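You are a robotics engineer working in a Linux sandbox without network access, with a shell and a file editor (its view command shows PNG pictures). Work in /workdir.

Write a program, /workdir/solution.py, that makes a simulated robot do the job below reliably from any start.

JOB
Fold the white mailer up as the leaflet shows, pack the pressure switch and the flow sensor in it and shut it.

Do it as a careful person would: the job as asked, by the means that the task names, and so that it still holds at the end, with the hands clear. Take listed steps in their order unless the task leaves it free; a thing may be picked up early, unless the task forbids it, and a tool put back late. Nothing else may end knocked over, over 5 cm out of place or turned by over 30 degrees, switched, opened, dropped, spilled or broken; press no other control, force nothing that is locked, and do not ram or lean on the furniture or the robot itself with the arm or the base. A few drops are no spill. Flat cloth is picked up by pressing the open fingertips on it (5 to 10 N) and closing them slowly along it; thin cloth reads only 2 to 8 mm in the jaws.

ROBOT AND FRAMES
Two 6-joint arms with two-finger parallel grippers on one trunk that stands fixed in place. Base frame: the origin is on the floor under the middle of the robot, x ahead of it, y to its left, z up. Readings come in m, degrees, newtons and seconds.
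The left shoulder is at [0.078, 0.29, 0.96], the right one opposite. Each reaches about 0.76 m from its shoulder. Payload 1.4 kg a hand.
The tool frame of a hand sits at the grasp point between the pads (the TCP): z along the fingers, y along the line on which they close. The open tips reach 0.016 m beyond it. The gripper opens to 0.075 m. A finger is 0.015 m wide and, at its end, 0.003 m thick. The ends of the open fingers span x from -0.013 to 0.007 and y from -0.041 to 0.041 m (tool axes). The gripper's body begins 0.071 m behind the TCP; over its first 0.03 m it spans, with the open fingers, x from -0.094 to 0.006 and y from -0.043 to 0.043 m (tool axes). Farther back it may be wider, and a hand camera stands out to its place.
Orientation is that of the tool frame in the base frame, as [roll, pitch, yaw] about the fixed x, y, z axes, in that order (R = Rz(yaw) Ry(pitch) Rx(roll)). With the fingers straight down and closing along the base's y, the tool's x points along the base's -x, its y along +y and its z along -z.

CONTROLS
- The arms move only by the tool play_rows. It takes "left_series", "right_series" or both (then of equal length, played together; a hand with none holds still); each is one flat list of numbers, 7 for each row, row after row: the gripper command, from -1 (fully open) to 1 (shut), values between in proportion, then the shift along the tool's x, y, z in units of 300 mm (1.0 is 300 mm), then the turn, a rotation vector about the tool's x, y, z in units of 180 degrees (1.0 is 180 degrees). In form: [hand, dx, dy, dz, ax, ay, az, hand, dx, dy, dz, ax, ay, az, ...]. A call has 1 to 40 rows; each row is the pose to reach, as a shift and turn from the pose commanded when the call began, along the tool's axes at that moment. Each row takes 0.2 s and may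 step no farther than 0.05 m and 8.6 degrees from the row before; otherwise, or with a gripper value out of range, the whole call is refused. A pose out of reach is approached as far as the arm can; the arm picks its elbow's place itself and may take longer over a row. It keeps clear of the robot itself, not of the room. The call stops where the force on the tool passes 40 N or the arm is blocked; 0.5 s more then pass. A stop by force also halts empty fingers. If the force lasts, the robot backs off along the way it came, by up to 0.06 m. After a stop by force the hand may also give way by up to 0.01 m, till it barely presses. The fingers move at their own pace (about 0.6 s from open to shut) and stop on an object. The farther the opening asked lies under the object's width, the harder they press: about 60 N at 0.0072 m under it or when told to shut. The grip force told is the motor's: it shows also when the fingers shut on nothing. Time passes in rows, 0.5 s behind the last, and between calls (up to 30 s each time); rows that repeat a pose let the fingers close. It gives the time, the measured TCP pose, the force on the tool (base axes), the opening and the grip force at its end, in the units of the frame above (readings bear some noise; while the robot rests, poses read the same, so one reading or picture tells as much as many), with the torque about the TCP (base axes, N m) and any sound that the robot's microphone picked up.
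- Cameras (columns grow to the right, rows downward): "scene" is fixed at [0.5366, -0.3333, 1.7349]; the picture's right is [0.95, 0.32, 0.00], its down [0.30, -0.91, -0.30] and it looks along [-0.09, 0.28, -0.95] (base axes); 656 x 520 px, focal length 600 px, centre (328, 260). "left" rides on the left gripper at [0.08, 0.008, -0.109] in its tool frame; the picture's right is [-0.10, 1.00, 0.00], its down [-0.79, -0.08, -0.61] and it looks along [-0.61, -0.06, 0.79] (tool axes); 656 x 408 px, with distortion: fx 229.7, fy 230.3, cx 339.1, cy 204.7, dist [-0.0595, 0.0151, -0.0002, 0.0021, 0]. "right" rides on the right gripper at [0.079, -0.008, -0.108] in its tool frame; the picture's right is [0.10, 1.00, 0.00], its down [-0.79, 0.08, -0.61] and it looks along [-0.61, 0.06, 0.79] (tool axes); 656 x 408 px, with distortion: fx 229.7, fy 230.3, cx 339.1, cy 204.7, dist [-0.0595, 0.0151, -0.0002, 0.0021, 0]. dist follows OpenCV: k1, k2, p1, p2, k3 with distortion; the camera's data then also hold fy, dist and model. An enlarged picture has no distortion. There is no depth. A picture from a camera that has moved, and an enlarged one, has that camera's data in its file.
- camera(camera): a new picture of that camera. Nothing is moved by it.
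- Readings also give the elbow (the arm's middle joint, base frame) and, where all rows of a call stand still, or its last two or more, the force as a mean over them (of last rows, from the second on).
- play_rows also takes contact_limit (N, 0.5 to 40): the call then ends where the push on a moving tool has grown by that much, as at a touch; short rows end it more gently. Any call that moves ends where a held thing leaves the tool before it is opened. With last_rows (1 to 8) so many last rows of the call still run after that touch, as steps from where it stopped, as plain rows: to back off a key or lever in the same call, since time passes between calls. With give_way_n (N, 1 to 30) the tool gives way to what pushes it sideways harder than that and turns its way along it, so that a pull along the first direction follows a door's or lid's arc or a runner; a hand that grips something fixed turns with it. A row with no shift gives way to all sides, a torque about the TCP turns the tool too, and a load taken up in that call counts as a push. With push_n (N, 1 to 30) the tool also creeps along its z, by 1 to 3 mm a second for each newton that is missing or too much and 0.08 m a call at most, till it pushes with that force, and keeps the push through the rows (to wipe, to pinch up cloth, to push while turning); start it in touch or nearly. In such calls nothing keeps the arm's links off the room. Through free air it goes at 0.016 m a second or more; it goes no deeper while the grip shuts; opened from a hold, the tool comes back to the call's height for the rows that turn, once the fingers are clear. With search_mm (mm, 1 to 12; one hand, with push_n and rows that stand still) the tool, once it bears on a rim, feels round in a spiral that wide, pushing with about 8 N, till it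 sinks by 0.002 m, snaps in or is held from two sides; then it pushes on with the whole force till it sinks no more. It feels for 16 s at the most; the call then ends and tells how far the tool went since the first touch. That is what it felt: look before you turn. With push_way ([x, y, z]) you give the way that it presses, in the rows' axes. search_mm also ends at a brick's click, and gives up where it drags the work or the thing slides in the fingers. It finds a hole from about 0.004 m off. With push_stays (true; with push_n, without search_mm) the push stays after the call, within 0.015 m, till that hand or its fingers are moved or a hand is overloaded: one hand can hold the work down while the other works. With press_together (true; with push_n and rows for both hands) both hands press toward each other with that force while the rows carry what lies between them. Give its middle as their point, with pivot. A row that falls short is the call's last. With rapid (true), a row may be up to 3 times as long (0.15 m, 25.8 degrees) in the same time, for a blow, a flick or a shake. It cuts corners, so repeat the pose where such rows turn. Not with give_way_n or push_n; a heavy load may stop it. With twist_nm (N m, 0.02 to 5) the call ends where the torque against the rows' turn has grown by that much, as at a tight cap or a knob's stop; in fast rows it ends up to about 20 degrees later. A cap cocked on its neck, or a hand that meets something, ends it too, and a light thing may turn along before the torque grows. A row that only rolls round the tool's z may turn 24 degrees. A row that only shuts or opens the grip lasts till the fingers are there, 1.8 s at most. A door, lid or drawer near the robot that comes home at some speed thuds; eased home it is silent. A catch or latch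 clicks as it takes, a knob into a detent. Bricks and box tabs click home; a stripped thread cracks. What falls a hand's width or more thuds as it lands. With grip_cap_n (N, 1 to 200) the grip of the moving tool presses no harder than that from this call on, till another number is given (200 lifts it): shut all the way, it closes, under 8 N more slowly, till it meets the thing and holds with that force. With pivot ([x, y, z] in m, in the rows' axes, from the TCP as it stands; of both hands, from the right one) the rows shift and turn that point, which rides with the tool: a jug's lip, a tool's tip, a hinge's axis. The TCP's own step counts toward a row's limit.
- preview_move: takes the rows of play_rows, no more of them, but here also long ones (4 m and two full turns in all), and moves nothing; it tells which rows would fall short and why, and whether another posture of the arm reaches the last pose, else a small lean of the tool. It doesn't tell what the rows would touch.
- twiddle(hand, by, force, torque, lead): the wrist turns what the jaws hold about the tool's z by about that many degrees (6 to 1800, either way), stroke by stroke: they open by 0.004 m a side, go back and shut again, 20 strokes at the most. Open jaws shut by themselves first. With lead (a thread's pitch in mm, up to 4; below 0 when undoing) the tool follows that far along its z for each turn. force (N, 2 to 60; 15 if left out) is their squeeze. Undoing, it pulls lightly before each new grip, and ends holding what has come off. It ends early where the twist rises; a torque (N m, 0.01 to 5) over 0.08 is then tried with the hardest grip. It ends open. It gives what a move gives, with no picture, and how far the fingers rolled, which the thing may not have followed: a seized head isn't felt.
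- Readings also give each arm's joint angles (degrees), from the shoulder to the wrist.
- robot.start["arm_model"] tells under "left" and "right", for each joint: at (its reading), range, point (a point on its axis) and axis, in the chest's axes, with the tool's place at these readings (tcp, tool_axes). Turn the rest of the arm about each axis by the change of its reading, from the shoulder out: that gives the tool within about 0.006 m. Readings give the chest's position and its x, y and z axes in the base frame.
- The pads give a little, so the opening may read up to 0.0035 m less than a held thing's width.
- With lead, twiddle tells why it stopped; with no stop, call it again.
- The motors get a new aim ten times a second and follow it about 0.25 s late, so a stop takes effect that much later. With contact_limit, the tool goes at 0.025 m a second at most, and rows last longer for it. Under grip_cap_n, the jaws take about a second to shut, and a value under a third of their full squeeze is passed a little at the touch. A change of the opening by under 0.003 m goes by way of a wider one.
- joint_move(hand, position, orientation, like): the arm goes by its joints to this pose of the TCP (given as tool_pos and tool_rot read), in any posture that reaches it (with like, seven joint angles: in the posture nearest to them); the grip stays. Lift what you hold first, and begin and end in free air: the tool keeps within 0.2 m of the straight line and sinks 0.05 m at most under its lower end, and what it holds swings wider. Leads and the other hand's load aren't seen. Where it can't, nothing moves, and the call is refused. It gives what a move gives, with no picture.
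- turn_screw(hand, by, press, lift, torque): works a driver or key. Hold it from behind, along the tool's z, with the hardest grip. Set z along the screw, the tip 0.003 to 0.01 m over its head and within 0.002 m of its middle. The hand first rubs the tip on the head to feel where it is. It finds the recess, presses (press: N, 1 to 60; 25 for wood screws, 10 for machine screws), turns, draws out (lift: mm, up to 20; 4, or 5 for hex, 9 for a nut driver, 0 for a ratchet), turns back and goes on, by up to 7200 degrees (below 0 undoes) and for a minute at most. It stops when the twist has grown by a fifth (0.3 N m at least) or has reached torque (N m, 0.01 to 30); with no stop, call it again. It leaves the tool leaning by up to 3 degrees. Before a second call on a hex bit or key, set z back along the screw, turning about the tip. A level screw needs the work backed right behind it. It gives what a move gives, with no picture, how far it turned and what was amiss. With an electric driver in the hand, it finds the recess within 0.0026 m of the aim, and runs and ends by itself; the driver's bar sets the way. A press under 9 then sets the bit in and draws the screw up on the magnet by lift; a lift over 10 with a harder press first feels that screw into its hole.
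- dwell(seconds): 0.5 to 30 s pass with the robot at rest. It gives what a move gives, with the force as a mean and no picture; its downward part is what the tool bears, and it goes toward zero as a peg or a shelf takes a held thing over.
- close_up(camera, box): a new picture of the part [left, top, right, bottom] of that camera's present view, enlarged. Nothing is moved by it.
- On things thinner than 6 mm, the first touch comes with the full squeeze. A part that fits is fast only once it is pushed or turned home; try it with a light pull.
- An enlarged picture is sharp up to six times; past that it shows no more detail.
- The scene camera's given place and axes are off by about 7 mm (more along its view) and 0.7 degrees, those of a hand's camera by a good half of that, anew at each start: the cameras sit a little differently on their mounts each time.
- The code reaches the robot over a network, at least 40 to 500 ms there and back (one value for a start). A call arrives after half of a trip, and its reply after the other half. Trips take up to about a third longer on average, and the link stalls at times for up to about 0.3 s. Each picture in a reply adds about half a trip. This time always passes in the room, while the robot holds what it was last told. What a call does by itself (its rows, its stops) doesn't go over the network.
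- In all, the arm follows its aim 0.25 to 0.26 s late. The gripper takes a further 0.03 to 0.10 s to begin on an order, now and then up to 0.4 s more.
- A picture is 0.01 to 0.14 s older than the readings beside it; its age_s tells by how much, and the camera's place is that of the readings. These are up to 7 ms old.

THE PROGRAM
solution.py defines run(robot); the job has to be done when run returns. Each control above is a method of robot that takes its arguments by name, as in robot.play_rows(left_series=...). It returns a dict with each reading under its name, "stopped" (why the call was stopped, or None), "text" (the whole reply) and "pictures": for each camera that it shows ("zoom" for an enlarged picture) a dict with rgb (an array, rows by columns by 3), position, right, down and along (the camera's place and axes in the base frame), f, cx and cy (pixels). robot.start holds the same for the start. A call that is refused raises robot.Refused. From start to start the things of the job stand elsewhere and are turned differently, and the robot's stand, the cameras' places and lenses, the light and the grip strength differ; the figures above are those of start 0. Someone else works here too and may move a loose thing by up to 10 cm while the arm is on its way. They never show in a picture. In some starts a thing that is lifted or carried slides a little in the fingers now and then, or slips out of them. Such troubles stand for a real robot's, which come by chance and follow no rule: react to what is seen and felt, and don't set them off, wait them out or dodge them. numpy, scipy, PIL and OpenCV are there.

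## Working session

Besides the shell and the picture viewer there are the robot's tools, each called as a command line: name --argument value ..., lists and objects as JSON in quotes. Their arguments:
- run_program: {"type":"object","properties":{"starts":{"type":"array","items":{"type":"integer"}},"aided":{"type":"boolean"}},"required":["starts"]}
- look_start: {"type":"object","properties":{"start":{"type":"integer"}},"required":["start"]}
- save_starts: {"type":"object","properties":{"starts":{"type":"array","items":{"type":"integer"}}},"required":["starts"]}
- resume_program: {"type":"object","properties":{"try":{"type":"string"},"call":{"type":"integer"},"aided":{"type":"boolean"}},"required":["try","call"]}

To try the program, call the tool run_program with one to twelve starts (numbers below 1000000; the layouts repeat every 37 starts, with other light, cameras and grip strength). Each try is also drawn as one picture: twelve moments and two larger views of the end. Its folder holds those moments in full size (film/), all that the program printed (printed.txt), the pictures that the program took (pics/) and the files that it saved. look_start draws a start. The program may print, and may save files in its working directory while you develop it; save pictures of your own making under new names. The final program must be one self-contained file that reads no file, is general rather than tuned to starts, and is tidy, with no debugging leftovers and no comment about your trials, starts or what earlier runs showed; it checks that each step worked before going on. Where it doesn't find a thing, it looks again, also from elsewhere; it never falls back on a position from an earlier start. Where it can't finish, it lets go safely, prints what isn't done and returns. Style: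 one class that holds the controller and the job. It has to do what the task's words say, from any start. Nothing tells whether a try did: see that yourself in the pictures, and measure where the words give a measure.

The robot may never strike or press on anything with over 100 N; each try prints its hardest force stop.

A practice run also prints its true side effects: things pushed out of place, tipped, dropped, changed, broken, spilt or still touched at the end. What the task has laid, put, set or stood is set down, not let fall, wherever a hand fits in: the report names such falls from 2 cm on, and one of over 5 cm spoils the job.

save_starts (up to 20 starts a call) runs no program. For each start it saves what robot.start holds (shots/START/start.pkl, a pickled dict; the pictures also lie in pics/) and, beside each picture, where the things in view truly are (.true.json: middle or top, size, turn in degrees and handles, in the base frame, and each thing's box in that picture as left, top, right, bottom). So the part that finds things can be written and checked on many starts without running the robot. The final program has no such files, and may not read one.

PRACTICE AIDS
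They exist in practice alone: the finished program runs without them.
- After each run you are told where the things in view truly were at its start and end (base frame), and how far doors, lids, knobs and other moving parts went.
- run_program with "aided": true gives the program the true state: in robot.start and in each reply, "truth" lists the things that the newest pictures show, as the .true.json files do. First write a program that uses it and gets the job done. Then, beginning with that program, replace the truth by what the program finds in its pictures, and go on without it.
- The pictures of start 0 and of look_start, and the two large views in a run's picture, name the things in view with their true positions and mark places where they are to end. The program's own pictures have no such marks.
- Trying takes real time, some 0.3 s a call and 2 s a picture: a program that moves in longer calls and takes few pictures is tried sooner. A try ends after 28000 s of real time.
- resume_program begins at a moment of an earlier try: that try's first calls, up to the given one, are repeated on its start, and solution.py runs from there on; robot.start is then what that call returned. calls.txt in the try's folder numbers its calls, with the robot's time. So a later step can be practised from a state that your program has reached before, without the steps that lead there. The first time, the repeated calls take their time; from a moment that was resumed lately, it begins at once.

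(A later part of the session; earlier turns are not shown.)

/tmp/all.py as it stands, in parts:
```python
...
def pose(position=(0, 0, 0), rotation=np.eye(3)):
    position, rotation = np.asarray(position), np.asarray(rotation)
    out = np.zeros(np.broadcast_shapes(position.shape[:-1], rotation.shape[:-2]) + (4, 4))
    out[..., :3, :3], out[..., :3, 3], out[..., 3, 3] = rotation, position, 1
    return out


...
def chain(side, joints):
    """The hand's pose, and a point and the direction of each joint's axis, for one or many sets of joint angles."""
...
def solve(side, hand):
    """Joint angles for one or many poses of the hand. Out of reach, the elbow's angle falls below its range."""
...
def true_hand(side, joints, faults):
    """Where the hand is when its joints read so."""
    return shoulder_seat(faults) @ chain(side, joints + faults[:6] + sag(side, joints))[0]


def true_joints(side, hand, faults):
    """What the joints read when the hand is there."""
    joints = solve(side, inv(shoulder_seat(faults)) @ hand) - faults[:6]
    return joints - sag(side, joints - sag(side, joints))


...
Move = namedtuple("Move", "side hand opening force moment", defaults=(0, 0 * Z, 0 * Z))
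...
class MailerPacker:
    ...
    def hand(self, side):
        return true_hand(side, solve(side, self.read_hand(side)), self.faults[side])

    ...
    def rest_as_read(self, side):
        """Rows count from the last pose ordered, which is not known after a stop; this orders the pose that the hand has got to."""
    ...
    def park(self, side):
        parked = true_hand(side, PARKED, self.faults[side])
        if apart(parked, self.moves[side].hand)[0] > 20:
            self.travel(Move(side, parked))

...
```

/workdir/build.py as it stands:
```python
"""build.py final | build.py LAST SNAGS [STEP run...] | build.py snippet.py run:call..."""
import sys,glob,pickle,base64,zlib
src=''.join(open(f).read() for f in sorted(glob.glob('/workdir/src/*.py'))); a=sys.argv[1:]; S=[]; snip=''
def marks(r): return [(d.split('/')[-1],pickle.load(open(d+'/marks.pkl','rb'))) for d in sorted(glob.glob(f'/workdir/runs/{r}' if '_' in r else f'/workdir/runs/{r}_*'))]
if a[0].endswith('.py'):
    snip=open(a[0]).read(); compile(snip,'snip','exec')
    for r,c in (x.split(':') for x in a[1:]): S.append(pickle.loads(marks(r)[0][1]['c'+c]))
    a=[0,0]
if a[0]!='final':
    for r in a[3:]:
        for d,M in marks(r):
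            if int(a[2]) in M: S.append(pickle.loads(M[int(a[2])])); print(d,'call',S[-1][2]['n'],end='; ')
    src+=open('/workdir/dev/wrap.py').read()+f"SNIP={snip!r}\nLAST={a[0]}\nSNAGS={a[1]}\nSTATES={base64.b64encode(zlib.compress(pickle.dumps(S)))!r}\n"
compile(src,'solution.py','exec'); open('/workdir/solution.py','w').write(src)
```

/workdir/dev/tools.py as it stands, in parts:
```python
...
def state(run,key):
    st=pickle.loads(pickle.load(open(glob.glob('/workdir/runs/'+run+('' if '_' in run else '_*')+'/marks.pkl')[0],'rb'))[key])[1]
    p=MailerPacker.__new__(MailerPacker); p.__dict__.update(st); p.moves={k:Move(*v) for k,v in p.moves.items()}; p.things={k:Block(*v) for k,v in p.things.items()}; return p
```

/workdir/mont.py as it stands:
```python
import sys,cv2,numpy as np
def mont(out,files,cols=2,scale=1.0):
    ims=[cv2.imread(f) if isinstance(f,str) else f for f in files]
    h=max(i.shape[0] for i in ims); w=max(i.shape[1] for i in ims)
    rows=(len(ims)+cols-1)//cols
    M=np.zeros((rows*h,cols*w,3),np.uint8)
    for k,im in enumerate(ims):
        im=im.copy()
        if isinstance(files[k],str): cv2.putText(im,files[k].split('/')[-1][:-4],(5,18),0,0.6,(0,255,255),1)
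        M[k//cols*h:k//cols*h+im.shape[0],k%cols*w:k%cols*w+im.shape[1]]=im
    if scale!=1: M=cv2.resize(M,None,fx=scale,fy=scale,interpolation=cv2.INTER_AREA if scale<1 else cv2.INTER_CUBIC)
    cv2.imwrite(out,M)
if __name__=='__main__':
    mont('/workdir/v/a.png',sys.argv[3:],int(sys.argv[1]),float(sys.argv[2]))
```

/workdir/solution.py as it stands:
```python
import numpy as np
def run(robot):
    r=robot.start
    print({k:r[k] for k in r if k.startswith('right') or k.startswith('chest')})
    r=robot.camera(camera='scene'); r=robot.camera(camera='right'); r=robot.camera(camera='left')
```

View /workdir/v/a.png

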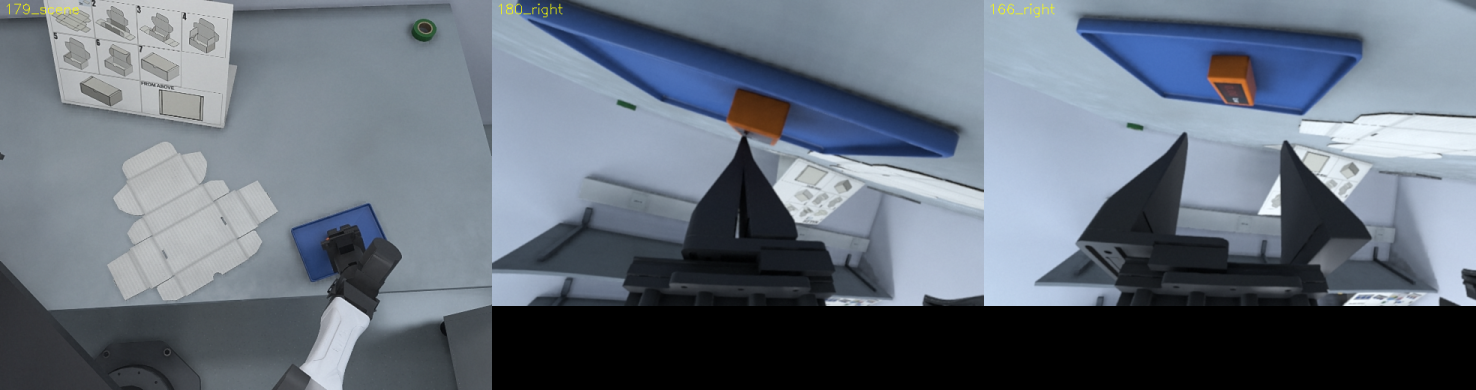

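resume_program --try "113_start20" --call 152 --aided false

```text
start 20: the program ran to its end; ended at 235 s after 3 calls; force stops 1, the hardest at 136 N; side effects: flow sensor on the floor; flow sensor was dropped, not set down; flow sensor was let fall 92 cm into its place; picture: runs/115_start20/film.png
truly, at the start (base frame, m): white mailer middle [0.482, 0.092, 0.741], turned -17.0 degrees; pressure switch middle [0.738, -0.186, 0.754], turned 65.0 degrees; white mailer inside top [0.483, 0.096, 0.743], turned -17.0 degrees; flow sensor middle [0.66, -0.141, 0.754], turned 55.0 degrees; white mailer front wall middle [0.459, 0.017, 0.741], turned to 0.0 degrees (shut 90.0, open 0.0); white mailer left front ear middle [0.361, 0.048, 0.741], turned to -0.0 degrees (shut 90.0, open 0.0); white mailer right front ear middle [0.557, -0.012, 0.741], turned to -0.0 degrees (shut 90.0, open 0.0); white mailer left lid wing middle [0.439, 0.269, 0.741], turned to 0.0 degrees (shut 90.0, open 0.0); white mailer left outer wall middle [0.375, 0.124, 0.741], turned to -0.0 degrees (shut 90.0, open 0.0); white mailer left wall top middle [0.346, 0.133, 0.741], turned to -0.0 degrees (shut 90.0, open 0.0); white mailer tuck flap middle [0.549, 0.312, 0.741], turned to -0.0 degrees (shut 90.0, open 0.0); white mailer left inner wall middle [0.317, 0.142, 0.741], turned to -0.0 degrees (shut 90.0, open 0.0); white mailer right outer wall middle [0.588, 0.06, 0.741], turned to -0.0 degrees (shut 90.0, open 0.0); white mailer left back ear middle [0.406, 0.196, 0.741], turned to 0.0 degrees (shut 90.0, open 0.0); mailer leaflet middle [0.704, 0.463, 0.873], turned -58.0 degrees; white mailer lid middle [0.527, 0.242, 0.741], turned to -0.0 degrees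 (shut 90.0, open 0.0)
truly, at the end (base frame, m): white mailer middle [0.482, 0.092, 0.741], turned -17.0 degrees; pressure switch middle [0.68, -0.162, 0.754], turned 68.0 degrees; white mailer inside top [0.483, 0.096, 0.743], turned -17.0 degrees; white mailer left lid wing middle [0.439, 0.269, 0.741], turned to 0.0 degrees (shut 90.0, open 0.0); white mailer left back ear middle [0.406, 0.196, 0.741], turned to 0.0 degrees (shut 90.0, open 0.0); white mailer left inner wall middle [0.317, 0.142, 0.741], turned to -0.0 degrees (shut 90.0, open 0.0); white mailer left wall top middle [0.346, 0.133, 0.741], turned to -0.0 degrees (shut 90.0, open 0.0); white mailer left outer wall middle [0.375, 0.124, 0.741], turned to -0.0 degrees (shut 90.0, open 0.0); white mailer tuck flap middle [0.549, 0.312, 0.741], turned to -0.0 degrees (shut 90.0, open 0.0); white mailer lid middle [0.527, 0.242, 0.741], turned to -0.0 degrees (shut 90.0, open 0.0); white mailer back wall middle [0.505, 0.168, 0.741], turned to -0.0 degrees (shut 90.0, open 0.0); white mailer left front ear middle [0.361, 0.048, 0.741], turned to -0.0 degrees (shut 90.0, open 0.0)
truly, parts that move: white mailer front wall turns from 90 (shut) to 0 (open) degrees: 0 at the start, 0 to 0 on the way, 0 at the end; white mailer left front ear turns from 90 (shut) to 0 (open) degrees: -0 at the start, -0 to -0 on the way, -0 at the end; white mailer right front ear turns from 90 (shut) to 0 (open) degrees: -0 at the start, -0 to -0 on the way, -0 at the end; white mailer left lid wing turns from 90 (shut) to 0 (open) degrees: 0 at the start, 0 to 0 on the way, 0 at the end; white mailer left outer wall turns from 90 (shut) to 0 (open) degrees: -0 at the start, -0 to -0 on the way, -0 at the end; white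 mailer left wall top turns from 90 (shut) to 0 (open) degrees: -0 at the start, -0 to -0 on the way, -0 at the end; white mailer tuck flap turns from 90 (shut) to 0 (open) degrees: -0 at the start, -0 to -0 on the way, -0 at the end; white mailer left inner wall turns from 90 (shut) to 0 (open) degrees: -0 at the start, -0 to -0 on the way, -0 at the end
{'right_tool_pos': [0.2499, -0.3874, 0.9463], 'right_tool_rot': [179.7, 11.4, 156.1], 'right_ft_force': [-1.4, 0.4, -0.9], 'right_wrist_torque': [0.01, 0.04, -0.01], 'right_opening': 0.0, 'right_grip_force': 0.1, 'right_joint angles': [-24.9, -14.6, 0.0, 124.0, 59.1, 89.5, -1.0], 'right_elbow': [0.0179, -0.28, 1.216], "right joints allow a turn about the tool's z of": [130.0, -120.0], 'chest position': [-0.0, -0.0001, 0.9601], 'chest axes': [[1.0, 0.0, -0.0001], [0.0, 1.0, 0.0], [0.0001, 0.0, 1.0]]}
```

```bash
cd /workdir && python3 mont.py 3 0.75 runs/115_start20/pics/*.png; python3 - <<'E'
exec(open('dev/tools.py').read())
p=state('113_start20','c41')
q=np.array([6.4,82,31.1,26.1,57.5,-46.3]); h=pose(30*Z)@true_hand(1,q,p.faults[1]); p.moves[1]=Move(1,h); p.orders[1]=chain(1,true_joints(1,h,p.faults[1]))[0]
def play(rows,grip):
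    for r in rows: print(solve(1,r[1][0]).round(),r[1][0][:3,3].round())
p.play=play; p.park(1)
E
```

```text
[  4.  73.  37.  32.  60. -43.] [ 706. -185.   61.]
[  2.  66.  43.  34.  62. -40.] [ 692. -214.   81.]
[  0.  61.  49.  36.  64. -37.] [ 674. -241.  100.]
[ -2.  55.  55.  38.  66. -34.] [ 653. -266.  117.]
[ -4.  49.  61.  40.  68. -31.] [ 628. -290.  134.]
[ -6.  43.  67.  41.  70. -28.] [ 599. -311.  149.]
[ -8.  37.  73.  43.  72. -26.] [ 570. -330.  161.]
[-10.  31.  79.  45.  74. -23.] [ 538. -346.  172.]
[-12.  25.  85.  47.  76. -20.] [ 503. -360.  182.]
[-13.  20.  90.  49.  78. -17.] [ 467. -372.  189.]
[-15.  14.  96.  51.  80. -14.] [ 431. -380.  195.]
[-17.   8. 102.  53.  82. -11.] [ 394. -386.  198.]
[-19.   2. 108.  54.  84.  -9.] [ 356. -390.  199.]
[-21.  -3. 113.  56.  86.  -6.] [ 319. -391.  197.]
[-23.  -9. 119.  58.  88.  -3.] [ 282. -390.  194.]
[-25. -15. 125.  60.  90.   0.] [ 245. -386.  188.]
```

View /workdir/v/a.png

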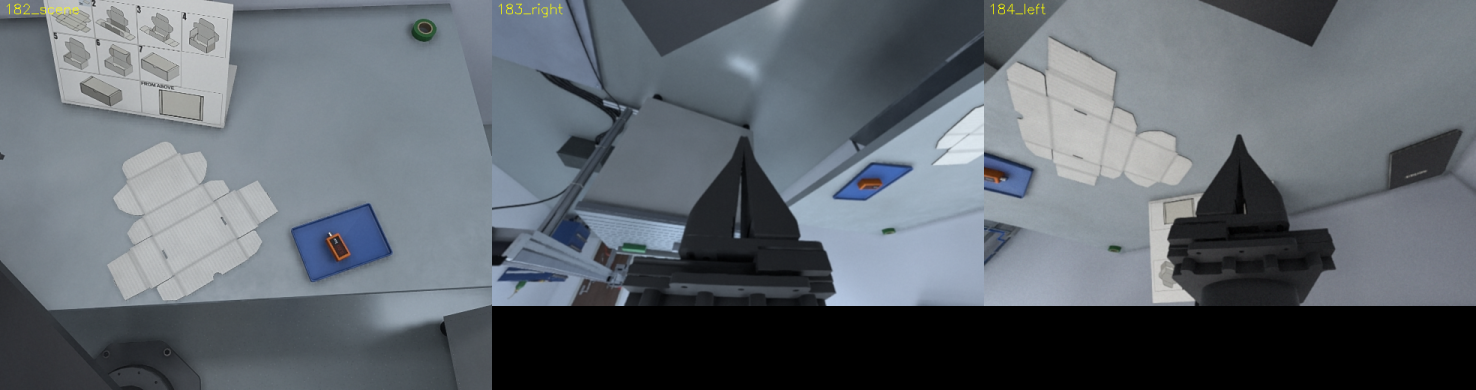

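```bash
cd /workdir && cat > x.py <<'E'
p.rest_as_read(RIGHT); p.moves[RIGHT]=Move(RIGHT,p.hand(RIGHT))
def rep(n): say(n,p.reading['time_s'],p.reading['right_joint angles'],(p.hand(RIGHT)-p.moves[RIGHT].hand)[:3,3].round(),p.reading['text'][:100].replace('\n',';'))
rep('rest')
h=p.moves[RIGHT].hand
p.go([Move(RIGHT,pose(30*Z)@h)]); rep('lift')
try: p.park(RIGHT)
except Snag as e: say(e)
rep('park')
E
python3 build.py x.py 113_start20:41
```

```text
(no output)
```

resume_program --try "113_start20" --call 150 --aided true

```text
start 20: the program ran to its end; ended at 237 s after 5 calls; force stops 1, the hardest at 155 N; side effects: flow sensor on the floor; flow sensor was dropped, not set down; flow sensor was let fall 92 cm into its place; picture: runs/116_start20/film.png
truly, at the start (base frame, m): white mailer middle [0.482, 0.092, 0.741], turned -17.0 degrees; pressure switch middle [0.738, -0.186, 0.754], turned 65.0 degrees; white mailer inside top [0.483, 0.096, 0.743], turned -17.0 degrees; flow sensor middle [0.66, -0.141, 0.754], turned 55.0 degrees; white mailer front wall middle [0.459, 0.017, 0.741], turned to 0.0 degrees (shut 90.0, open 0.0); white mailer left front ear middle [0.361, 0.048, 0.741], turned to -0.0 degrees (shut 90.0, open 0.0); white mailer right front ear middle [0.557, -0.012, 0.741], turned to -0.0 degrees (shut 90.0, open 0.0); white mailer left lid wing middle [0.439, 0.269, 0.741], turned to 0.0 degrees (shut 90.0, open 0.0); white mailer left outer wall middle [0.375, 0.124, 0.741], turned to -0.0 degrees (shut 90.0, open 0.0); white mailer left wall top middle [0.346, 0.133, 0.741], turned to -0.0 degrees (shut 90.0, open 0.0); white mailer tuck flap middle [0.549, 0.312, 0.741], turned to -0.0 degrees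 (shut 90.0, open 0.0); white mailer left inner wall middle [0.317, 0.142, 0.741], turned to -0.0 degrees (shut 90.0, open 0.0); white mailer right outer wall middle [0.588, 0.06, 0.741], turned to -0.0 degrees (shut 90.0, open 0.0); white mailer left back ear middle [0.406, 0.196, 0.741], turned to 0.0 degrees (shut 90.0, open 0.0); mailer leaflet middle [0.704, 0.463, 0.873], turned -58.0 degrees; white mailer lid middle [0.527, 0.242, 0.741], turned to -0.0 degrees (shut 90.0, open 0.0)
truly, at the end (base frame, m): white mailer middle [0.482, 0.092, 0.741], turned -17.0 degrees; pressure switch middle [0.68, -0.162, 0.754], turned 68.0 degrees; white mailer inside top [0.483, 0.096, 0.743], turned -17.0 degrees; white mailer left lid wing middle [0.439, 0.269, 0.741], turned to 0.0 degrees (shut 90.0, open 0.0); white mailer left back ear middle [0.406, 0.196, 0.741], turned to 0.0 degrees (shut 90.0, open 0.0); white mailer left inner wall middle [0.317, 0.142, 0.741], turned to -0.0 degrees (shut 90.0, open 0.0); white mailer left wall top middle [0.346, 0.133, 0.741], turned to -0.0 degrees (shut 90.0, open 0.0); white mailer left outer wall middle [0.375, 0.124, 0.741], turned to -0.0 degrees (shut 90.0, open 0.0); white mailer tuck flap middle [0.549, 0.312, 0.741], turned to -0.0 degrees (shut 90.0, open 0.0); white mailer lid middle [0.527, 0.242, 0.741], turned to -0.0 degrees (shut 90.0, open 0.0); white mailer back wall middle [0.505, 0.168, 0.741], turned to -0.0 degrees (shut 90.0, open 0.0); white mailer left front ear middle [0.361, 0.048, 0.741], turned to -0.0 degrees (shut 90.0, open 0.0)
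truly, parts that move: white mailer front wall turns from 90 (shut) to 0 (open) degrees: 0 at the start, 0 to 0 on the way, 0 at the end; white mailer left front ear turns from 90 (shut) to 0 (open) degrees: -0 at the start, -0 to -0 on the way, -0 at the end; white mailer right front ear turns from 90 (shut) to 0 (open) degrees: -0 at the start, -0 to -0 on the way, -0 at the end; white mailer left lid wing turns from 90 (shut) to 0 (open) degrees: 0 at the start, 0 to 0 on the way, 0 at the end; white mailer left outer wall turns from 90 (shut) to 0 (open) degrees: -0 at the start, -0 to -0 on the way, -0 at the end; white mailer left wall top turns from 90 (shut) to 0 (open) degrees: -0 at the start, -0 to -0 on the way, -0 at the end; white mailer tuck flap turns from 90 (shut) to 0 (open) degrees: -0 at the start, -0 to -0 on the way, -0 at the end; white mailer left inner wall turns from 90 (shut) to 0 (open) degrees: -0 at the start, -0 to -0 on the way, -0 at the end
```

```bash
cd /workdir && cat runs/116_start20/out.txt; ls runs/116_start20/film | tr '\n' ' '; grep -l "blocked\|passed its limit" runs/*/out.txt | tail -n 20 | tr '\n' ' '; grep -h -B1 -A1 "blocked" runs/110_start20/out.txt | cut -c1-200 | head
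```

```text
   MOVED 42 pres [-58.  24.   0.]
rest 228.8 [6.4, 83.3, 0.0, 29.1, 27.7, 57.4, -46.3] [0. 0. 0.] time_s: 228.8;left_tool_pos: [0.2416, 0.3843, 0.9431];left_tool_rot: [-180.0, 9.9, -155.1];left_ft_f
lift 230.1 [6.4, 81.1, 0.0, 26.6, 32.6, 57.3, -46.3] [0. 0. 1.] time_s: 230.1;left_tool_pos: [0.2416, 0.3843, 0.9431];left_tool_rot: [-180.0, 9.9, -155.1];left_ft_f
   ! 44 stopped stopped in row 16 (right hand): the force on the tool passed
stopped in row 16 (right hand): the force on the tool passed its limit at 155 N (the readings are from after the stop); the commanded pose is now the measured one
park 236.4 [-28.0, -17.4, 0.0, 141.5, 30.2, 90.1, -11.9] [0. 0. 0.] time_s: 236.4;left_tool_pos: [0.2418, 0.3845, 0.9431];left_tool_rot: [-180.0, 10.0, -155.1];left_ft_
== end t=236 cpu=0
00_224s.png 01_224s.png 02_224s.png 03_236s.png 04_236s.png 05_236s.png 06_236s.png 07_236s.png 08_236s.png 09_237s.png 10_237s.png 11_237s.png runs/100_start3/out.txt runs/102_start0/out.txt runs/102_start14/out.txt runs/102_start25/out.txt runs/102_start36/out.txt runs/103_start0/out.txt runs/107_start1/out.txt runs/107_start14/out.txt runs/107_start17/out.txt runs/107_start25/out.txt runs/107_start33/out.txt runs/107_start4/out.txt runs/110_start1/out.txt runs/110_start10/out.txt runs/110_start14/out.txt runs/110_start20/out.txt runs/110_start4/out.txt runs/112_start20/out.txt runs/113_start20/out.txt runs/116_start20/out.txt    REJECTED 12 [ 1.9  1.9 -0.5  0.9] [-6.1 -1.   2.8 -7.4]
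   ! 68 stopped stopped in row 6 (right hand): the arm was blocked; the comm
   REJECTED 12 [ 1.9  1.9 -0.5  0.9] [-6.1 -1.   2.8 -7.4]
--
   REJECTED 11 [ 2.1  1.9 -0.2  0.6] [-6.  -1.7  2.7 -2. ]
   ! 103 stopped stopped in row 7 (right hand): the arm was blocked; the comm
   REJECTED 12 [ 2.1  1.9 -0.3  0.6] [-6.7 -1.1  3.  -2.2]
```

```bash
cd /workdir && ls && wc -l src/* && cat build.py && cat x.py
```

```text
ana.py
b.sh
build.py
cal1.py
cal2.py
cal3.py
cal4.py
cal5.py
chk.py
clr.py
dev
dry.py
exp
fmap.py
g1.py
geo0.py
lay.py
mk.py
mont.py
o.sh
ovl.py
pics
reach.py
rect.py
runs
shots
show.sh
solution.py
src
st1.py
start0
t1.py
t2.py
t3.py
t4.py
t5.py
v
x.py
   336 src/a_geo.py
   184 src/b_vis.py
   140 src/c_find.py
   435 src/d_acts.py
    62 src/e_plan.py
   447 src/f_class.py
   464 src/g_job.py
  2068 total
"""build.py final | build.py LAST SNAGS [STEP run...] | build.py snippet.py run:call..."""
import sys,glob,pickle,base64,zlib
src=''.join(open(f).read() for f in sorted(glob.glob('/workdir/src/*.py'))); a=sys.argv[1:]; S=[]; snip=''
def marks(r): return [(d.split('/')[-1],pickle.load(open(d+'/marks.pkl','rb'))) for d in sorted(glob.glob(f'/workdir/runs/{r}' if '_' in r else f'/workdir/runs/{r}_*'))]
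if a[0].endswith('.py'):
    snip=open(a[0]).read(); compile(snip,'snip','exec')
    for r,c in (x.split(':') for x in a[1:]): S.append(pickle.loads(marks(r)[0][1]['c'+c]))
    a=[0,0]
if a[0]!='final':
    for r in a[3:]:
        for d,M in marks(r):
            if int(a[2]) in M: S.append(pickle.loads(M[int(a[2])])); print(d,'call',S[-1][2]['n'],end='; ')
    src+=open('/workdir/dev/wrap.py').read()+f"SNIP={snip!r}\nLAST={a[0]}\nSNAGS={a[1]}\nSTATES={base64.b64encode(zlib.compress(pickle.dumps(S)))!r}\n"
compile(src,'solution.py','exec'); open('/workdir/solution.py','w').write(src)
p.rest_as_read(RIGHT); p.moves[RIGHT]=Move(RIGHT,p.hand(RIGHT))
def rep(n): say(n,p.reading['time_s'],p.reading['right_joint angles'],(p.hand(RIGHT)-p.moves[RIGHT].hand)[:3,3].round(),p.reading['text'][:100].replace('\n',';'))
rep('rest')
h=p.moves[RIGHT].hand
p.go([Move(RIGHT,pose(30*Z)@h)]); rep('lift')
try: p.park(RIGHT)
except Snag as e: say(e)
rep('park')
```

```bash
cd /workdir && cat src/f_class.py
```

```text
# ---------------------------------------------------------------- the controller and the job

Shot = namedtuple("Shot", "camera joints mount view flat pixel")


class Snag(Exception):
    """A step did not go as it should."""


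def require(condition, trouble):
    if not condition:
        raise Snag(trouble)


def row_count(a, b, pace):
    """How many rows it takes to get gently from one move to another, by at most pace mm a row."""
    swing = np.abs(solve(a.side, a.hand) - solve(b.side, b.hand))[:5].max()
    return int(max(*np.divide(apart(a.hand, b.hand), (pace, 8.2)), norm(a.force - b.force) / 4.1, 2 * swing / pace)) + 1


def true_camera(camera, joints, mount, faults):
    if camera == SCENE:
        return mount @ nudge(faults)
    return true_hand(camera, joints, faults) @ mount @ nudge(faults[6:12])


class MailerPacker:
    """Drives both arms and does the job."""

    def __init__(self, robot):
        self.robot, self.reading = robot, robot.start
        self.orders = {side: self.read_hand(side) for side in HANDS}
        self.faults, self.moves = {}, {}
        self.forget_faults()
        self.adrift, self.holders, self.lift = set(HANDS), set(), dict.fromkeys(HANDS, 0)
        self.shape, self.things, self.bench = {"x": 380, "y": 0, "yaw": 0}, {}, None
        self.clicks, self.pinch_at, self.packed, self.last_pick = 0, 6, {}, None
        self.chance = np.random.default_rng(0)

    # ------------------------------------------------------------ moving

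    @property
    def place(self):
        return np.array([self.shape[key] for key in PLACE[:3]], float)

    @property
    def frame(self):
        return lying(*self.place)

    def angle(self, crease):
        return self.shape.get(crease, 0)

    def read_hand(self, side):
        rotation = Rotation.from_euler("xyz", self.reading[HANDS[side] + "_tool_rot"], degrees=True).as_matrix()
        return pose(1e3 * np.array(self.reading[HANDS[side] + "_tool_pos"]) - BENCH * Z, rotation) @ pose(TIP * Z)

    def hand(self, side):
        return true_hand(side, solve(side, self.read_hand(side)), self.faults[side])

    def forget_faults(self):
        self.faults = {camera: np.zeros(len(spread)) for camera, spread in FAULT_SPREAD.items()}
        self.moves = {side: Move(side, self.hand(side), self.opening(side)) for side in HANDS}

    def opening(self, side):
        return 1e3 * self.reading[HANDS[side] + "_opening"]

    def laden(self, side):
        """Whether a hand has one of the items in its jaws."""
        return self.moves[side].opening == 0 and self.opening(side) > 14

    def balls(self, side):
        return hull(side, solve(side, self.hand(side)), self.opening(side))

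    def hold(self, side):
        """A hand's last move, in the mailer's frame."""
        return placed(inv(self.frame), self.moves[side])

    def rest_as_read(self, side):
        """Rows count from the last pose ordered, which is not known after a stop; this orders the pose that the hand has got to."""
        hand, self.orders[side] = HANDS[side], self.read_hand(side)
        self.adrift.add(side)
        with contextlib.suppress(self.robot.Refused):
            self.reading = self.robot.joint_move(hand=hand, position=self.reading[hand + "_tool_pos"],
                                                 orientation=self.reading[hand + "_tool_rot"], like=self.reading[hand + "_joint angles"])
            if not self.reading["stopped"]:
                self.adrift.remove(side)

    def play(self, rows, grip):
        """Plays rows of {side: (pose as the motors read it, opening)}."""
        for _ in range(len(rows) // 40 + 4):
            batch, series = rows[:40], {}
            for side in rows[0]:
                steps = inv(self.orders[side] @ pose(-TIP * Z)) @ np.array([row[side][0] for row in batch]) @ pose(-TIP * Z)
                jaws = np.clip([1 - 2 * row[side][1] / JAWS for row in batch], -1, 1)
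                numbers = np.column_stack([jaws, steps[:, :3, 3] / 300, Rotation.from_matrix(steps[:, :3, :3]).as_rotvec() / np.pi])
                series[HANDS[side] + "_series"] = numbers.ravel().tolist()
            try:
                self.reading = self.robot.play_rows(**series, grip_cap_n=grip)
            except self.robot.Refused as refusal:
                raise Snag(f"a move was refused ({refusal})") from refusal
            self.clicks += "click" in str(self.reading.get("heard"))
            stopped, short = self.reading["stopped"] or "", re.findall(r"short by ([\d.]+) m and ([\d.]+) deg", self.reading["text"])
            harmless = not stopped or "left the tool" in stopped
            self.orders.update({side: order for side, (order, _) in batch[-1].items()})
            for side in (batch[0] if harmless else HANDS) if stopped or short else []:
                self.rest_as_read(side)
            require(harmless, stopped)
            require(all(float(way) < 0.012 and float(angle) < 8 for way, angle in short), "an arm could not follow")
            done = np.clip(int((re.findall(r"row (\d+)", stopped) or [1])[0]), 1, len(batch)) - 1 if stopped else len(batch)
            rows = self.in_short_rows(rows[done:])
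            if not rows:
                return
        raise Snag("a move was stopped again and again")

    def in_short_rows(self, rows):
        short, last = [], dict(self.orders)
        for row in rows:
            ends = {side: (last[side] @ pose(-TIP * Z), order @ pose(-TIP * Z)) for side, (order, _) in row.items()}
            count = int(max(max(np.divide(apart(*pair), (47, 8.4))) for pair in ends.values())) + 1
            parts = {side: between(*pair, np.arange(1, count + 1) / count) @ pose(TIP * Z) for side, pair in ends.items()}
            short += [{side: (parts[side][k], row[side][1]) for side in row} for k in range(count)]
            last.update({side: order for side, (order, _) in row.items()})
        return short

    def go(self, beats, pace=14, grip=200):
        """Makes moves given in the world frame."""
        moves, rows = dict(self.moves), []
        sides = {move.side for beat in beats for move in moves_of(beat)}
        for beat in beats:
            before, moves = moves, {**moves, **{move.side: move for move in moves_of(beat)}}
            pairs = [(before[side], moves[side]) for side in sides]
            count = max(row_count(a, b, pace) for a, b in pairs)
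            shares, orders = np.arange(1, count + 1) / count, {}
            for a, b in pairs:
                joints = true_joints(a.side, pose(self.lift[a.side] * Z) @ between(a.hand, b.hand, shares), self.faults[a.side])
                require((joints > JOINT_RANGE[:, 0] - (3, 3, -12, 3, 3, 3)).all() and (joints < JOINT_RANGE[:, 1] + 3).all(), "a place is out of reach")
                pushes = np.outer(1 - shares, np.r_[a.force, a.moment]) + np.outer(shares, np.r_[b.force, b.moment])
                orders[a.side] = chain(a.side, joints + strain(a.side, joints, pushes))[0]
            rows += [{side: (orders[side][k], moves[side].opening) for side in sides} for k in range(count)]
        try:
            self.play(self.in_short_rows(rows), grip)
        except Snag:
            self.moves = {side: Move(side, self.hand(side), self.opening(side) * (self.opening(side) > 10)) for side in HANDS}
            raise
        self.moves = moves

    def bear(self, beats):
        """Makes moves that press on the bench, where the arms are stiff: after each, the force read corrects the hand's height."""
        done = 0
        for count, beat in enumerate(beats, 1):
            pressing = [move for move in beat if move.force[2] < -10]
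            if pressing or count == len(beats):
                self.go(beats[done:count])
                done = count
            for move in pressing:
                excess = self.reading[HANDS[move.side] + "_ft_force"][2] + move.force[2] - 2
                self.lift[move.side] = np.clip(self.lift[move.side] + excess / 4, -5, 8)

    def perform(self, act, goal=None, feel=False, **manner):
        """Does an act on the mailer, which may take it to another place, and notes what becomes of it."""
        start, shape, beats = self.place, dict(self.shape), []
        for beat in act:
            if isinstance(beat, dict):
                shape.update(beat)
            elif isinstance(beat, float):
                shape.update(zip(PLACE, start + beat * (goal - start)))
            else:
                beats.append([placed(lying(*(shape[key] for key in PLACE[:3])), move) for move in moves_of(beat)])
        (self.bear if feel else self.go)(beats, **manner)
        self.shape = shape

    def travel(self, move):
        """Takes a hand through free air to a move given in the world frame, round all that is in the way."""
        side, faults, self.lift[move.side] = move.side, self.faults[move.side], 0
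        start, goal = (true_joints(side, m.hand, faults) for m in (self.moves[side], move))
        card, other, radii = cKDTree(card_points(self.shape)), self.balls(-side), BALL_RADII.copy()
        radii[0] += 38 * self.laden(side)

        def room(joints):
            balls = hull(side, solve(side, true_hand(side, joints, faults)), move.opening)
            near = np.minimum(card.query(balls, distance_upper_bound=70)[0], balls[..., 2]) - radii
            return np.min([near.min(1), self.things_room(balls, radii), arms_room(balls, other), own_room(balls),
                           22 + 4 * joint_room(joints).min(1)], 0)

        spread = self.chance.normal(size=(300, 6)) * self.chance.uniform(0.2, 1.5, (300, 1)) * (18, 14, 18, 22, 22, 10)
        on_the_way = start + self.chance.random((300, 1)) * (goal - start)
        shifted = pose(self.chance.normal((0, 0, 50), 60, (300, 3))) @ chain(side, on_the_way)[0]
        detours = np.vstack([on_the_way + spread - (0, 8, 0, 0, 0, 0), solve(side, shifted)])
        corners, lack = route(start, goal, room, 22, np.array([1.5, 1.5, 2, 3, 4, 8]), detours)
        require(lack < 16, f"the {HANDS[side]} arm has no free way")
        hands = true_hand(side, np.vstack([line(a, b, 0.25) for a, b in zip(corners, corners[1:])]), faults)
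        effort = np.cumsum(np.max(np.divide(apart(hands[:-1], hands[1:]), [[38], [7.3]]), 0))
        rows = np.searchsorted(effort, np.linspace(0, effort[-1], int(effort[-1]) + 2)[1:-1])
        self.go([Move(side, hand, move.opening) for hand in hands[rows]] + [move], pace=45)
        if side in self.adrift:
            self.rest_as_read(side)
            self.go([move])

    def begin(self, act, **manner):
        """Travels to an act's first move and does the rest of it."""
        self.travel(placed(self.frame, act[0]))
        if act[1:]:
            self.perform(act[1:], **manner)

    def gather(self, moves):
        """Takes both free hands to their moves, given in the mailer's frame."""
        def room(move):
            return arms_room(hull(move.side, solve(move.side, move.hand), move.opening), self.balls(-move.side))

        first, second = sorted((placed(self.frame, move) for move in moves), key=room, reverse=True)
        if min(room(first), arms_room(*map(self.balls, HANDS))) < 15:
            self.park_both()
        self.travel(first)
        self.travel(second)

    def park(self, side):
        parked = true_hand(side, PARKED, self.faults[side])
        if apart(parked, self.moves[side].hand)[0] > 20:
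            self.travel(Move(side, parked))

    def park_both(self):
        with contextlib.suppress(Snag):
            self.park(RIGHT)
        self.park(LEFT)
        self.park(RIGHT)

    # ------------------------------------------------------------ finding room

    def bench_room(self, points):
        """How far points lie inside the part of the bench that things were seen to lie on."""
        return -(points[..., :2] @ self.bench[:, :2].T + self.bench[:, 2]).max(-1)

    def things_room(self, points, radii=0):
        return (np.min([body_room(points)] + [block_room(block, points) + 3 for block in self.things.values()], 0) - radii).min(-1)

    def mailer_room(self, frames, shape):
        on_bench = self.bench_room(carry(frames, PANELS["floor"].outline)).min(-1) + 25
        outline = np.maximum(outline_points(shape, 20), (-np.inf, -np.inf, 7))
        return np.minimum(self.things_room(carry(frames, outline)), on_bench)

    def leeway(self, act, goals, together=True):
        """For each goal of the mailer: an act's least leeway in joint ranges and clearances (1 is enough), and how cramped it is in all."""
        least, cramp, alive = np.full(len(goals), 9.0), np.zeros(len(goals)), np.arange(len(goals))

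        def note(leeway):
            least[alive] = np.minimum(least[alive], leeway)
            cramp[alive] += np.exp(-2 * np.maximum(leeway, -30))

        def scenes():
            frames, done = frames_at(goals), {}
            for beat in act:
                if isinstance(beat, float):
                    frames, done = frames_at(self.place + beat * (goals - self.place)), {}
                elif isinstance(beat, dict):
                    yield frames, beat
                elif any(m.side not in done or max(np.divide(apart(m.hand, done[m.side].hand), (15, 6))) > 1 for m in moves_of(beat)):
                    done.update({move.side: move for move in moves_of(beat)})
                    yield frames, moves_of(beat)

        for frames, beat in scenes():
            for move in [] if isinstance(beat, dict) else beat:
                faults = self.faults[move.side]
                note(joint_room(solve(move.side, inv(shoulder_seat(faults)) @ frames[alive] @ move.hand) - faults[:6]).min(1) / 6)
                alive = alive[least[alive] >= min(-1.5, least[alive].max() - 1)]
        shape, arms = self.shape, {}
        for frames, beat in scenes():
            if isinstance(beat, dict):
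                shape = {**shape, **beat}
                note(self.mailer_room(frames[alive], shape) / 12)
                alive = alive[least[alive] >= min(-1.5, least[alive].max() - 1)]
        alive = alive[np.argsort(cramp[alive])[:2000]]
        alive = alive[::len(alive) // 700 + 1]
        for frames, beat in scenes():
            for move in [] if isinstance(beat, dict) else beat:
                arms[move.side] = hull(move.side, solve(move.side, frames[alive] @ move.hand), move.opening)
                note((self.things_room(arms[move.side], BALL_RADII) - 4) / 10)
            if together and len(arms) == 2 and not isinstance(beat, dict):
                note((arms_room(arms[LEFT], arms[RIGHT]) - 4) / 10)
        return goals[alive], least[alive], cramp[alive]

    def hand_leeway(self, hands, opening, item, mind_mailer):
        """The right hand's leeway (1 is enough) at each of these poses on an item."""
        way = np.array([move.hand for move in picking(hands, opening)[:3] + picking(hands, opening)[-1:]])
        least = joint_room(true_joints(RIGHT, way, self.faults[RIGHT])).min((0, 2)) / 6
        alive = np.flatnonzero(least > 0)
        balls = hull(RIGHT, solve(RIGHT, hands[alive]), opening)
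        rooms = [block_room(block, balls) for name, block in self.things.items() if name not in (item, TRAY)]
        rooms += [body_room(balls)] + mind_mailer * [cKDTree(card_points(self.shape)).query(balls, distance_upper_bound=70)[0]]
        below = np.minimum(balls[..., 2], block_room(self.things[TRAY], balls)) - BALL_RADII
        least[alive] = np.min([least[alive], (np.min(rooms, 0) - BALL_RADII).min(1) / 10, below[:, FINGERS:].min(1) / 8], 0)
        return least

    def fits_here(self, act):
        return self.leeway(act, self.place[None])[1][0]

    def station(self, act, places=STATIONS, together=True):
        """The best place for the mailer in an act, and the act's leeway there."""
        goals, least, cramp = self.leeway(act, places, together)
        best = np.argmin(cramp + norm((goals - self.place) * (1, 1, 2), axis=1) / 1500)
        return goals[best], least[best]

    # ------------------------------------------------------------ looking

    def shot(self, camera, around=None):
        """A picture from a camera; given points, it is enlarged around them."""
        if around is None:
            picture = self.robot.camera(camera=CAMERAS[camera])["pictures"][CAMERAS[camera]]
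        else:
            scene = self.robot.start["pictures"]["scene"]
            whole = make_view(scene, camera_pose(scene) @ nudge(self.faults[SCENE]), None) if camera == SCENE else self.shot(camera).view
            at, size = pixels(whole, around), np.array(whole.tone.shape[::-1])
            half = size / 2 * np.clip(1.1 * (np.ptp(at, axis=0) / size).max() + 0.05, 0.2, 0.9)
            middle = np.clip((at.min(0) + at.max(0)) / 2, half, size - half)
            picture = self.robot.close_up(camera=CAMERAS[camera], box=np.r_[middle - half, middle + half].astype(int).tolist())["pictures"]["zoom"]
        joints, mount = None, camera_pose(picture)
        if camera != SCENE:
            joints, mount = solve(camera, self.read_hand(camera)), inv(self.read_hand(camera)) @ mount
        eye = true_camera(camera, joints, mount, self.faults[camera])
        balls = np.vstack([np.column_stack([self.balls(side), BALL_RADII]) for side in HANDS])
        return Shot(camera, joints, mount, make_view(picture, eye, balls[norm(balls[:, :3] - eye[:3, 3], axis=1) > 50]), None, None)

    def look(self, *sides, doubt=5, unsure=()):
        """Looks where the mailer is and how its creases stand, with these hands' cameras and the scene's.

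        The creases named in unsure are sought over their whole range.
        """
        views = [self.shot(side).view for side in sides] + [self.shot(SCENE, card_points(self.shape)).view]
        return self.make_out(views, doubt, unsure)

    def make_out(self, views, doubt, unsure):
        def spread(shape, doubt):
            return {"x": doubt, "y": doubt, "yaw": doubt / 2, "z": 1, **play_of(shape)}

        def gauged(sight):
            shape = dict(sight.shape)
            for name in unsure:
                shape[name] = max(range(0, 135, 5), key=lambda angle: (matches(sight.views, {**shape, name: angle}, 3)[0] - 0.5).sum())
            return fit(sight.views, shape, spread(shape, 3))

        sight = gauged(fit(views, self.shape, spread(self.shape, doubt)))
        for view in views[:-1] + [None] if sight.agreement < 0.68 else []:
            found = find_mailer(view or self.shot(SCENE).view, self.shape, play_of(self.shape), 150).shape
            sight = max(sight, gauged(fit(views, found, spread(found, 4))), key=lambda s: s.count * s.agreement)
        require(sight.agreement > 0.55, "the mailer could not be made out")
        before = self.place
        self.shape = {**sight.shape, "z": 0, "yaw": before[2] + wrap(sight.shape["yaw"] - before[2])}
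        return norm((self.place - before) * (1, 1, 1.5))

    def vantage(self, side, target):
        """A steep view of a point from a place that the hand can well get to."""
        moves = [viewpoint(side, target, outward(side, target) + heading, lean, distance)
                 for lean, distance, heading in itertools.product(range(15, 70, 10), (380, 460, 560), (0, -25, 25))]
        return moves[np.argmax(np.minimum(self.view_leeway(side, moves), 1))]

    def view_leeway(self, side, moves):
        joints = solve(side, np.array([move.hand for move in moves]))
        balls = hull(side, joints)
        room = np.minimum(self.things_room(balls, BALL_RADII), arms_room(balls, self.balls(-side)))
        return np.min([joint_room(joints).min(1) / 4, room / 45, own_room(balls) / 35], 0)

    def calibration_views(self, side):
        """Views of the blank from postures as unlike each other as may be."""
        moves = []
        for heading, lean, distance, roll, x, y in self.chance.uniform((-45, 0, 270, -65, -25, 15), (45, 60, 360, 65, 25, 65), (600, 6)):
            target = carry(self.frame, (x, y, 0))
            moves.append(viewpoint(side, target, outward(side, target) + heading, lean, distance, roll))
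        joints = solve(side, np.array([move.hand for move in moves]))
        good = np.flatnonzero(self.view_leeway(side, moves) > 1)
        require(len(good) > 8, "there is no room to look at the blank")
        chosen = [good[norm(joints[good] - joints[good].mean(0), axis=1).argmin()]]
        while len(chosen) < 8:
            chosen.append(good[norm((joints[good, None] - joints[chosen]) * (1, 1, 1, 1, 1, 0.6), axis=2).min(1).argmax()])
        return [moves[k] for k in chosen[:1] + sorted(chosen[1:], key=lambda k: joints[k, 5])]

    def calibrate(self, shots):
        """Finds the faults of arms and cameras, and the blank's place, that make all shots of the flat blank agree; tells whether there are such."""
        spread = np.concatenate(list(FAULT_SPREAD.values()))

        def unpack(numbers):
            return dict(zip(FAULT_SPREAD, np.split(numbers[3:] * spread, (15, 30))))

        def misses(numbers):
            faults, blank = unpack(numbers), lying(*numbers[:3])
            eyes = [true_camera(s.camera, s.joints, s.mount, faults[s.camera]) for s in shots]
            return [pixels(s.view._replace(pose=eye), carry(blank, s.flat)) - s.pixel for s, eye in zip(shots, eyes)]

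        first = np.r_[self.place, np.concatenate(list(self.faults.values())) / spread]
        best = least_squares(lambda numbers: np.r_[0.7 * np.vstack(misses(numbers)).ravel(), numbers[3:]], first, loss="soft_l1", f_scale=2).x
        agree = np.abs(best[3:]).max() < 4.5 and all(np.median(norm(miss, axis=1)) < 3 for miss in misses(best))
        if agree:
            self.faults, self.shape = unpack(best), dict(zip(PLACE, best[:3]))
        return agree

    def blank_in(self, shot, reach, swing=180):
        """A shot with the blank's edges marked in it, as a list of one; or an empty list."""
        lean = 0.7 if shot.camera == SCENE else 3.5
        sight = find_mailer(shot.view, self.shape, {"z": 12, "tip": lean, "roll": lean}, reach, swing)
        sight = fit([shot.view], sight.shape, {"x": 4, "y": 4, "yaw": 2, "z": 6, "tip": lean / 2, "roll": lean / 2})
        edges = visible_edges(shot.view, sight.shape)
        seen = np.flatnonzero(matches([shot.view], sight.shape)[0] > 0.5)[::12]
        return [shot._replace(flat=edges.flat[seen], pixel=edges.pixel[seen])] if sight.agreement > 0.7 and sight.count > 120 else []

    def survey(self):
        """Finds the blank and what stands around it, and measures the arms and cameras against the blank."""
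        self.forget_faults()
        self.park_both()
        shots = self.blank_in(self.shot(SCENE), 360)
        for side in [] if shots else HANDS:
            self.travel(viewpoint(side, np.array([400., 0, 0]), 40 * side, 30, 480))
            shots += self.blank_in(self.shot(side), 360)
            self.park(side)
        require(shots, "the mailer was not found")
        self.shape = fit_blank(shots[0])
        self.find_surroundings()
        shots = self.blank_in(self.shot(SCENE, card_points(self.shape)), 60, 24) or shots
        for side in HANDS:
            for move in self.calibration_views(side):
                with contextlib.suppress(Snag):
                    self.travel(move)
                    more = shots + self.blank_in(self.shot(side), 100, 24)
                    shots = more if self.calibrate(more) else shots
            self.park(side)
            require(sum(shot.camera == side for shot in shots) >= 5, f"the {HANDS[side]} camera did not make the blank out")
        require(self.look() < 4, "the pictures of the blank do not agree")
        self.find_surroundings()

    def find_surroundings(self):
        self.things.pop(TRAY, None)
        found = {}
        for camera in (SCENE, RIGHT, LEFT):
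            if camera != SCENE:
                self.travel(viewpoint(camera, np.array([560., 60, 0]), 30 * camera, 45, 560))
            view = self.shot(camera).view
            found = {LEAFLET: found.get(LEAFLET) or find_leaflet(view, self.place[:2]),
                     TRAY: found.get(TRAY) or find_block(view, TRAY, self.place, 700, 0)}
            self.things.update({name: block for name, block in found.items() if block})
            if camera != SCENE:
                self.park(camera)
            if all(found.values()):
                break
        require(all(found.values()), "the tray or the leaflet was not found")
        tray, leaflet = (carry(found[name].frame, CORNERS * found[name].size) for name in (TRAY, LEAFLET))
        self.bench = ConvexHull(np.vstack([card_points(self.shape), tray, leaflet])[:, :2]).equations
        view = self.shot(SCENE, tray).view
        self.things.update({item: block for item in ITEMS for block in [find_block(view, item, tray.mean(0), 150)] if block})
```

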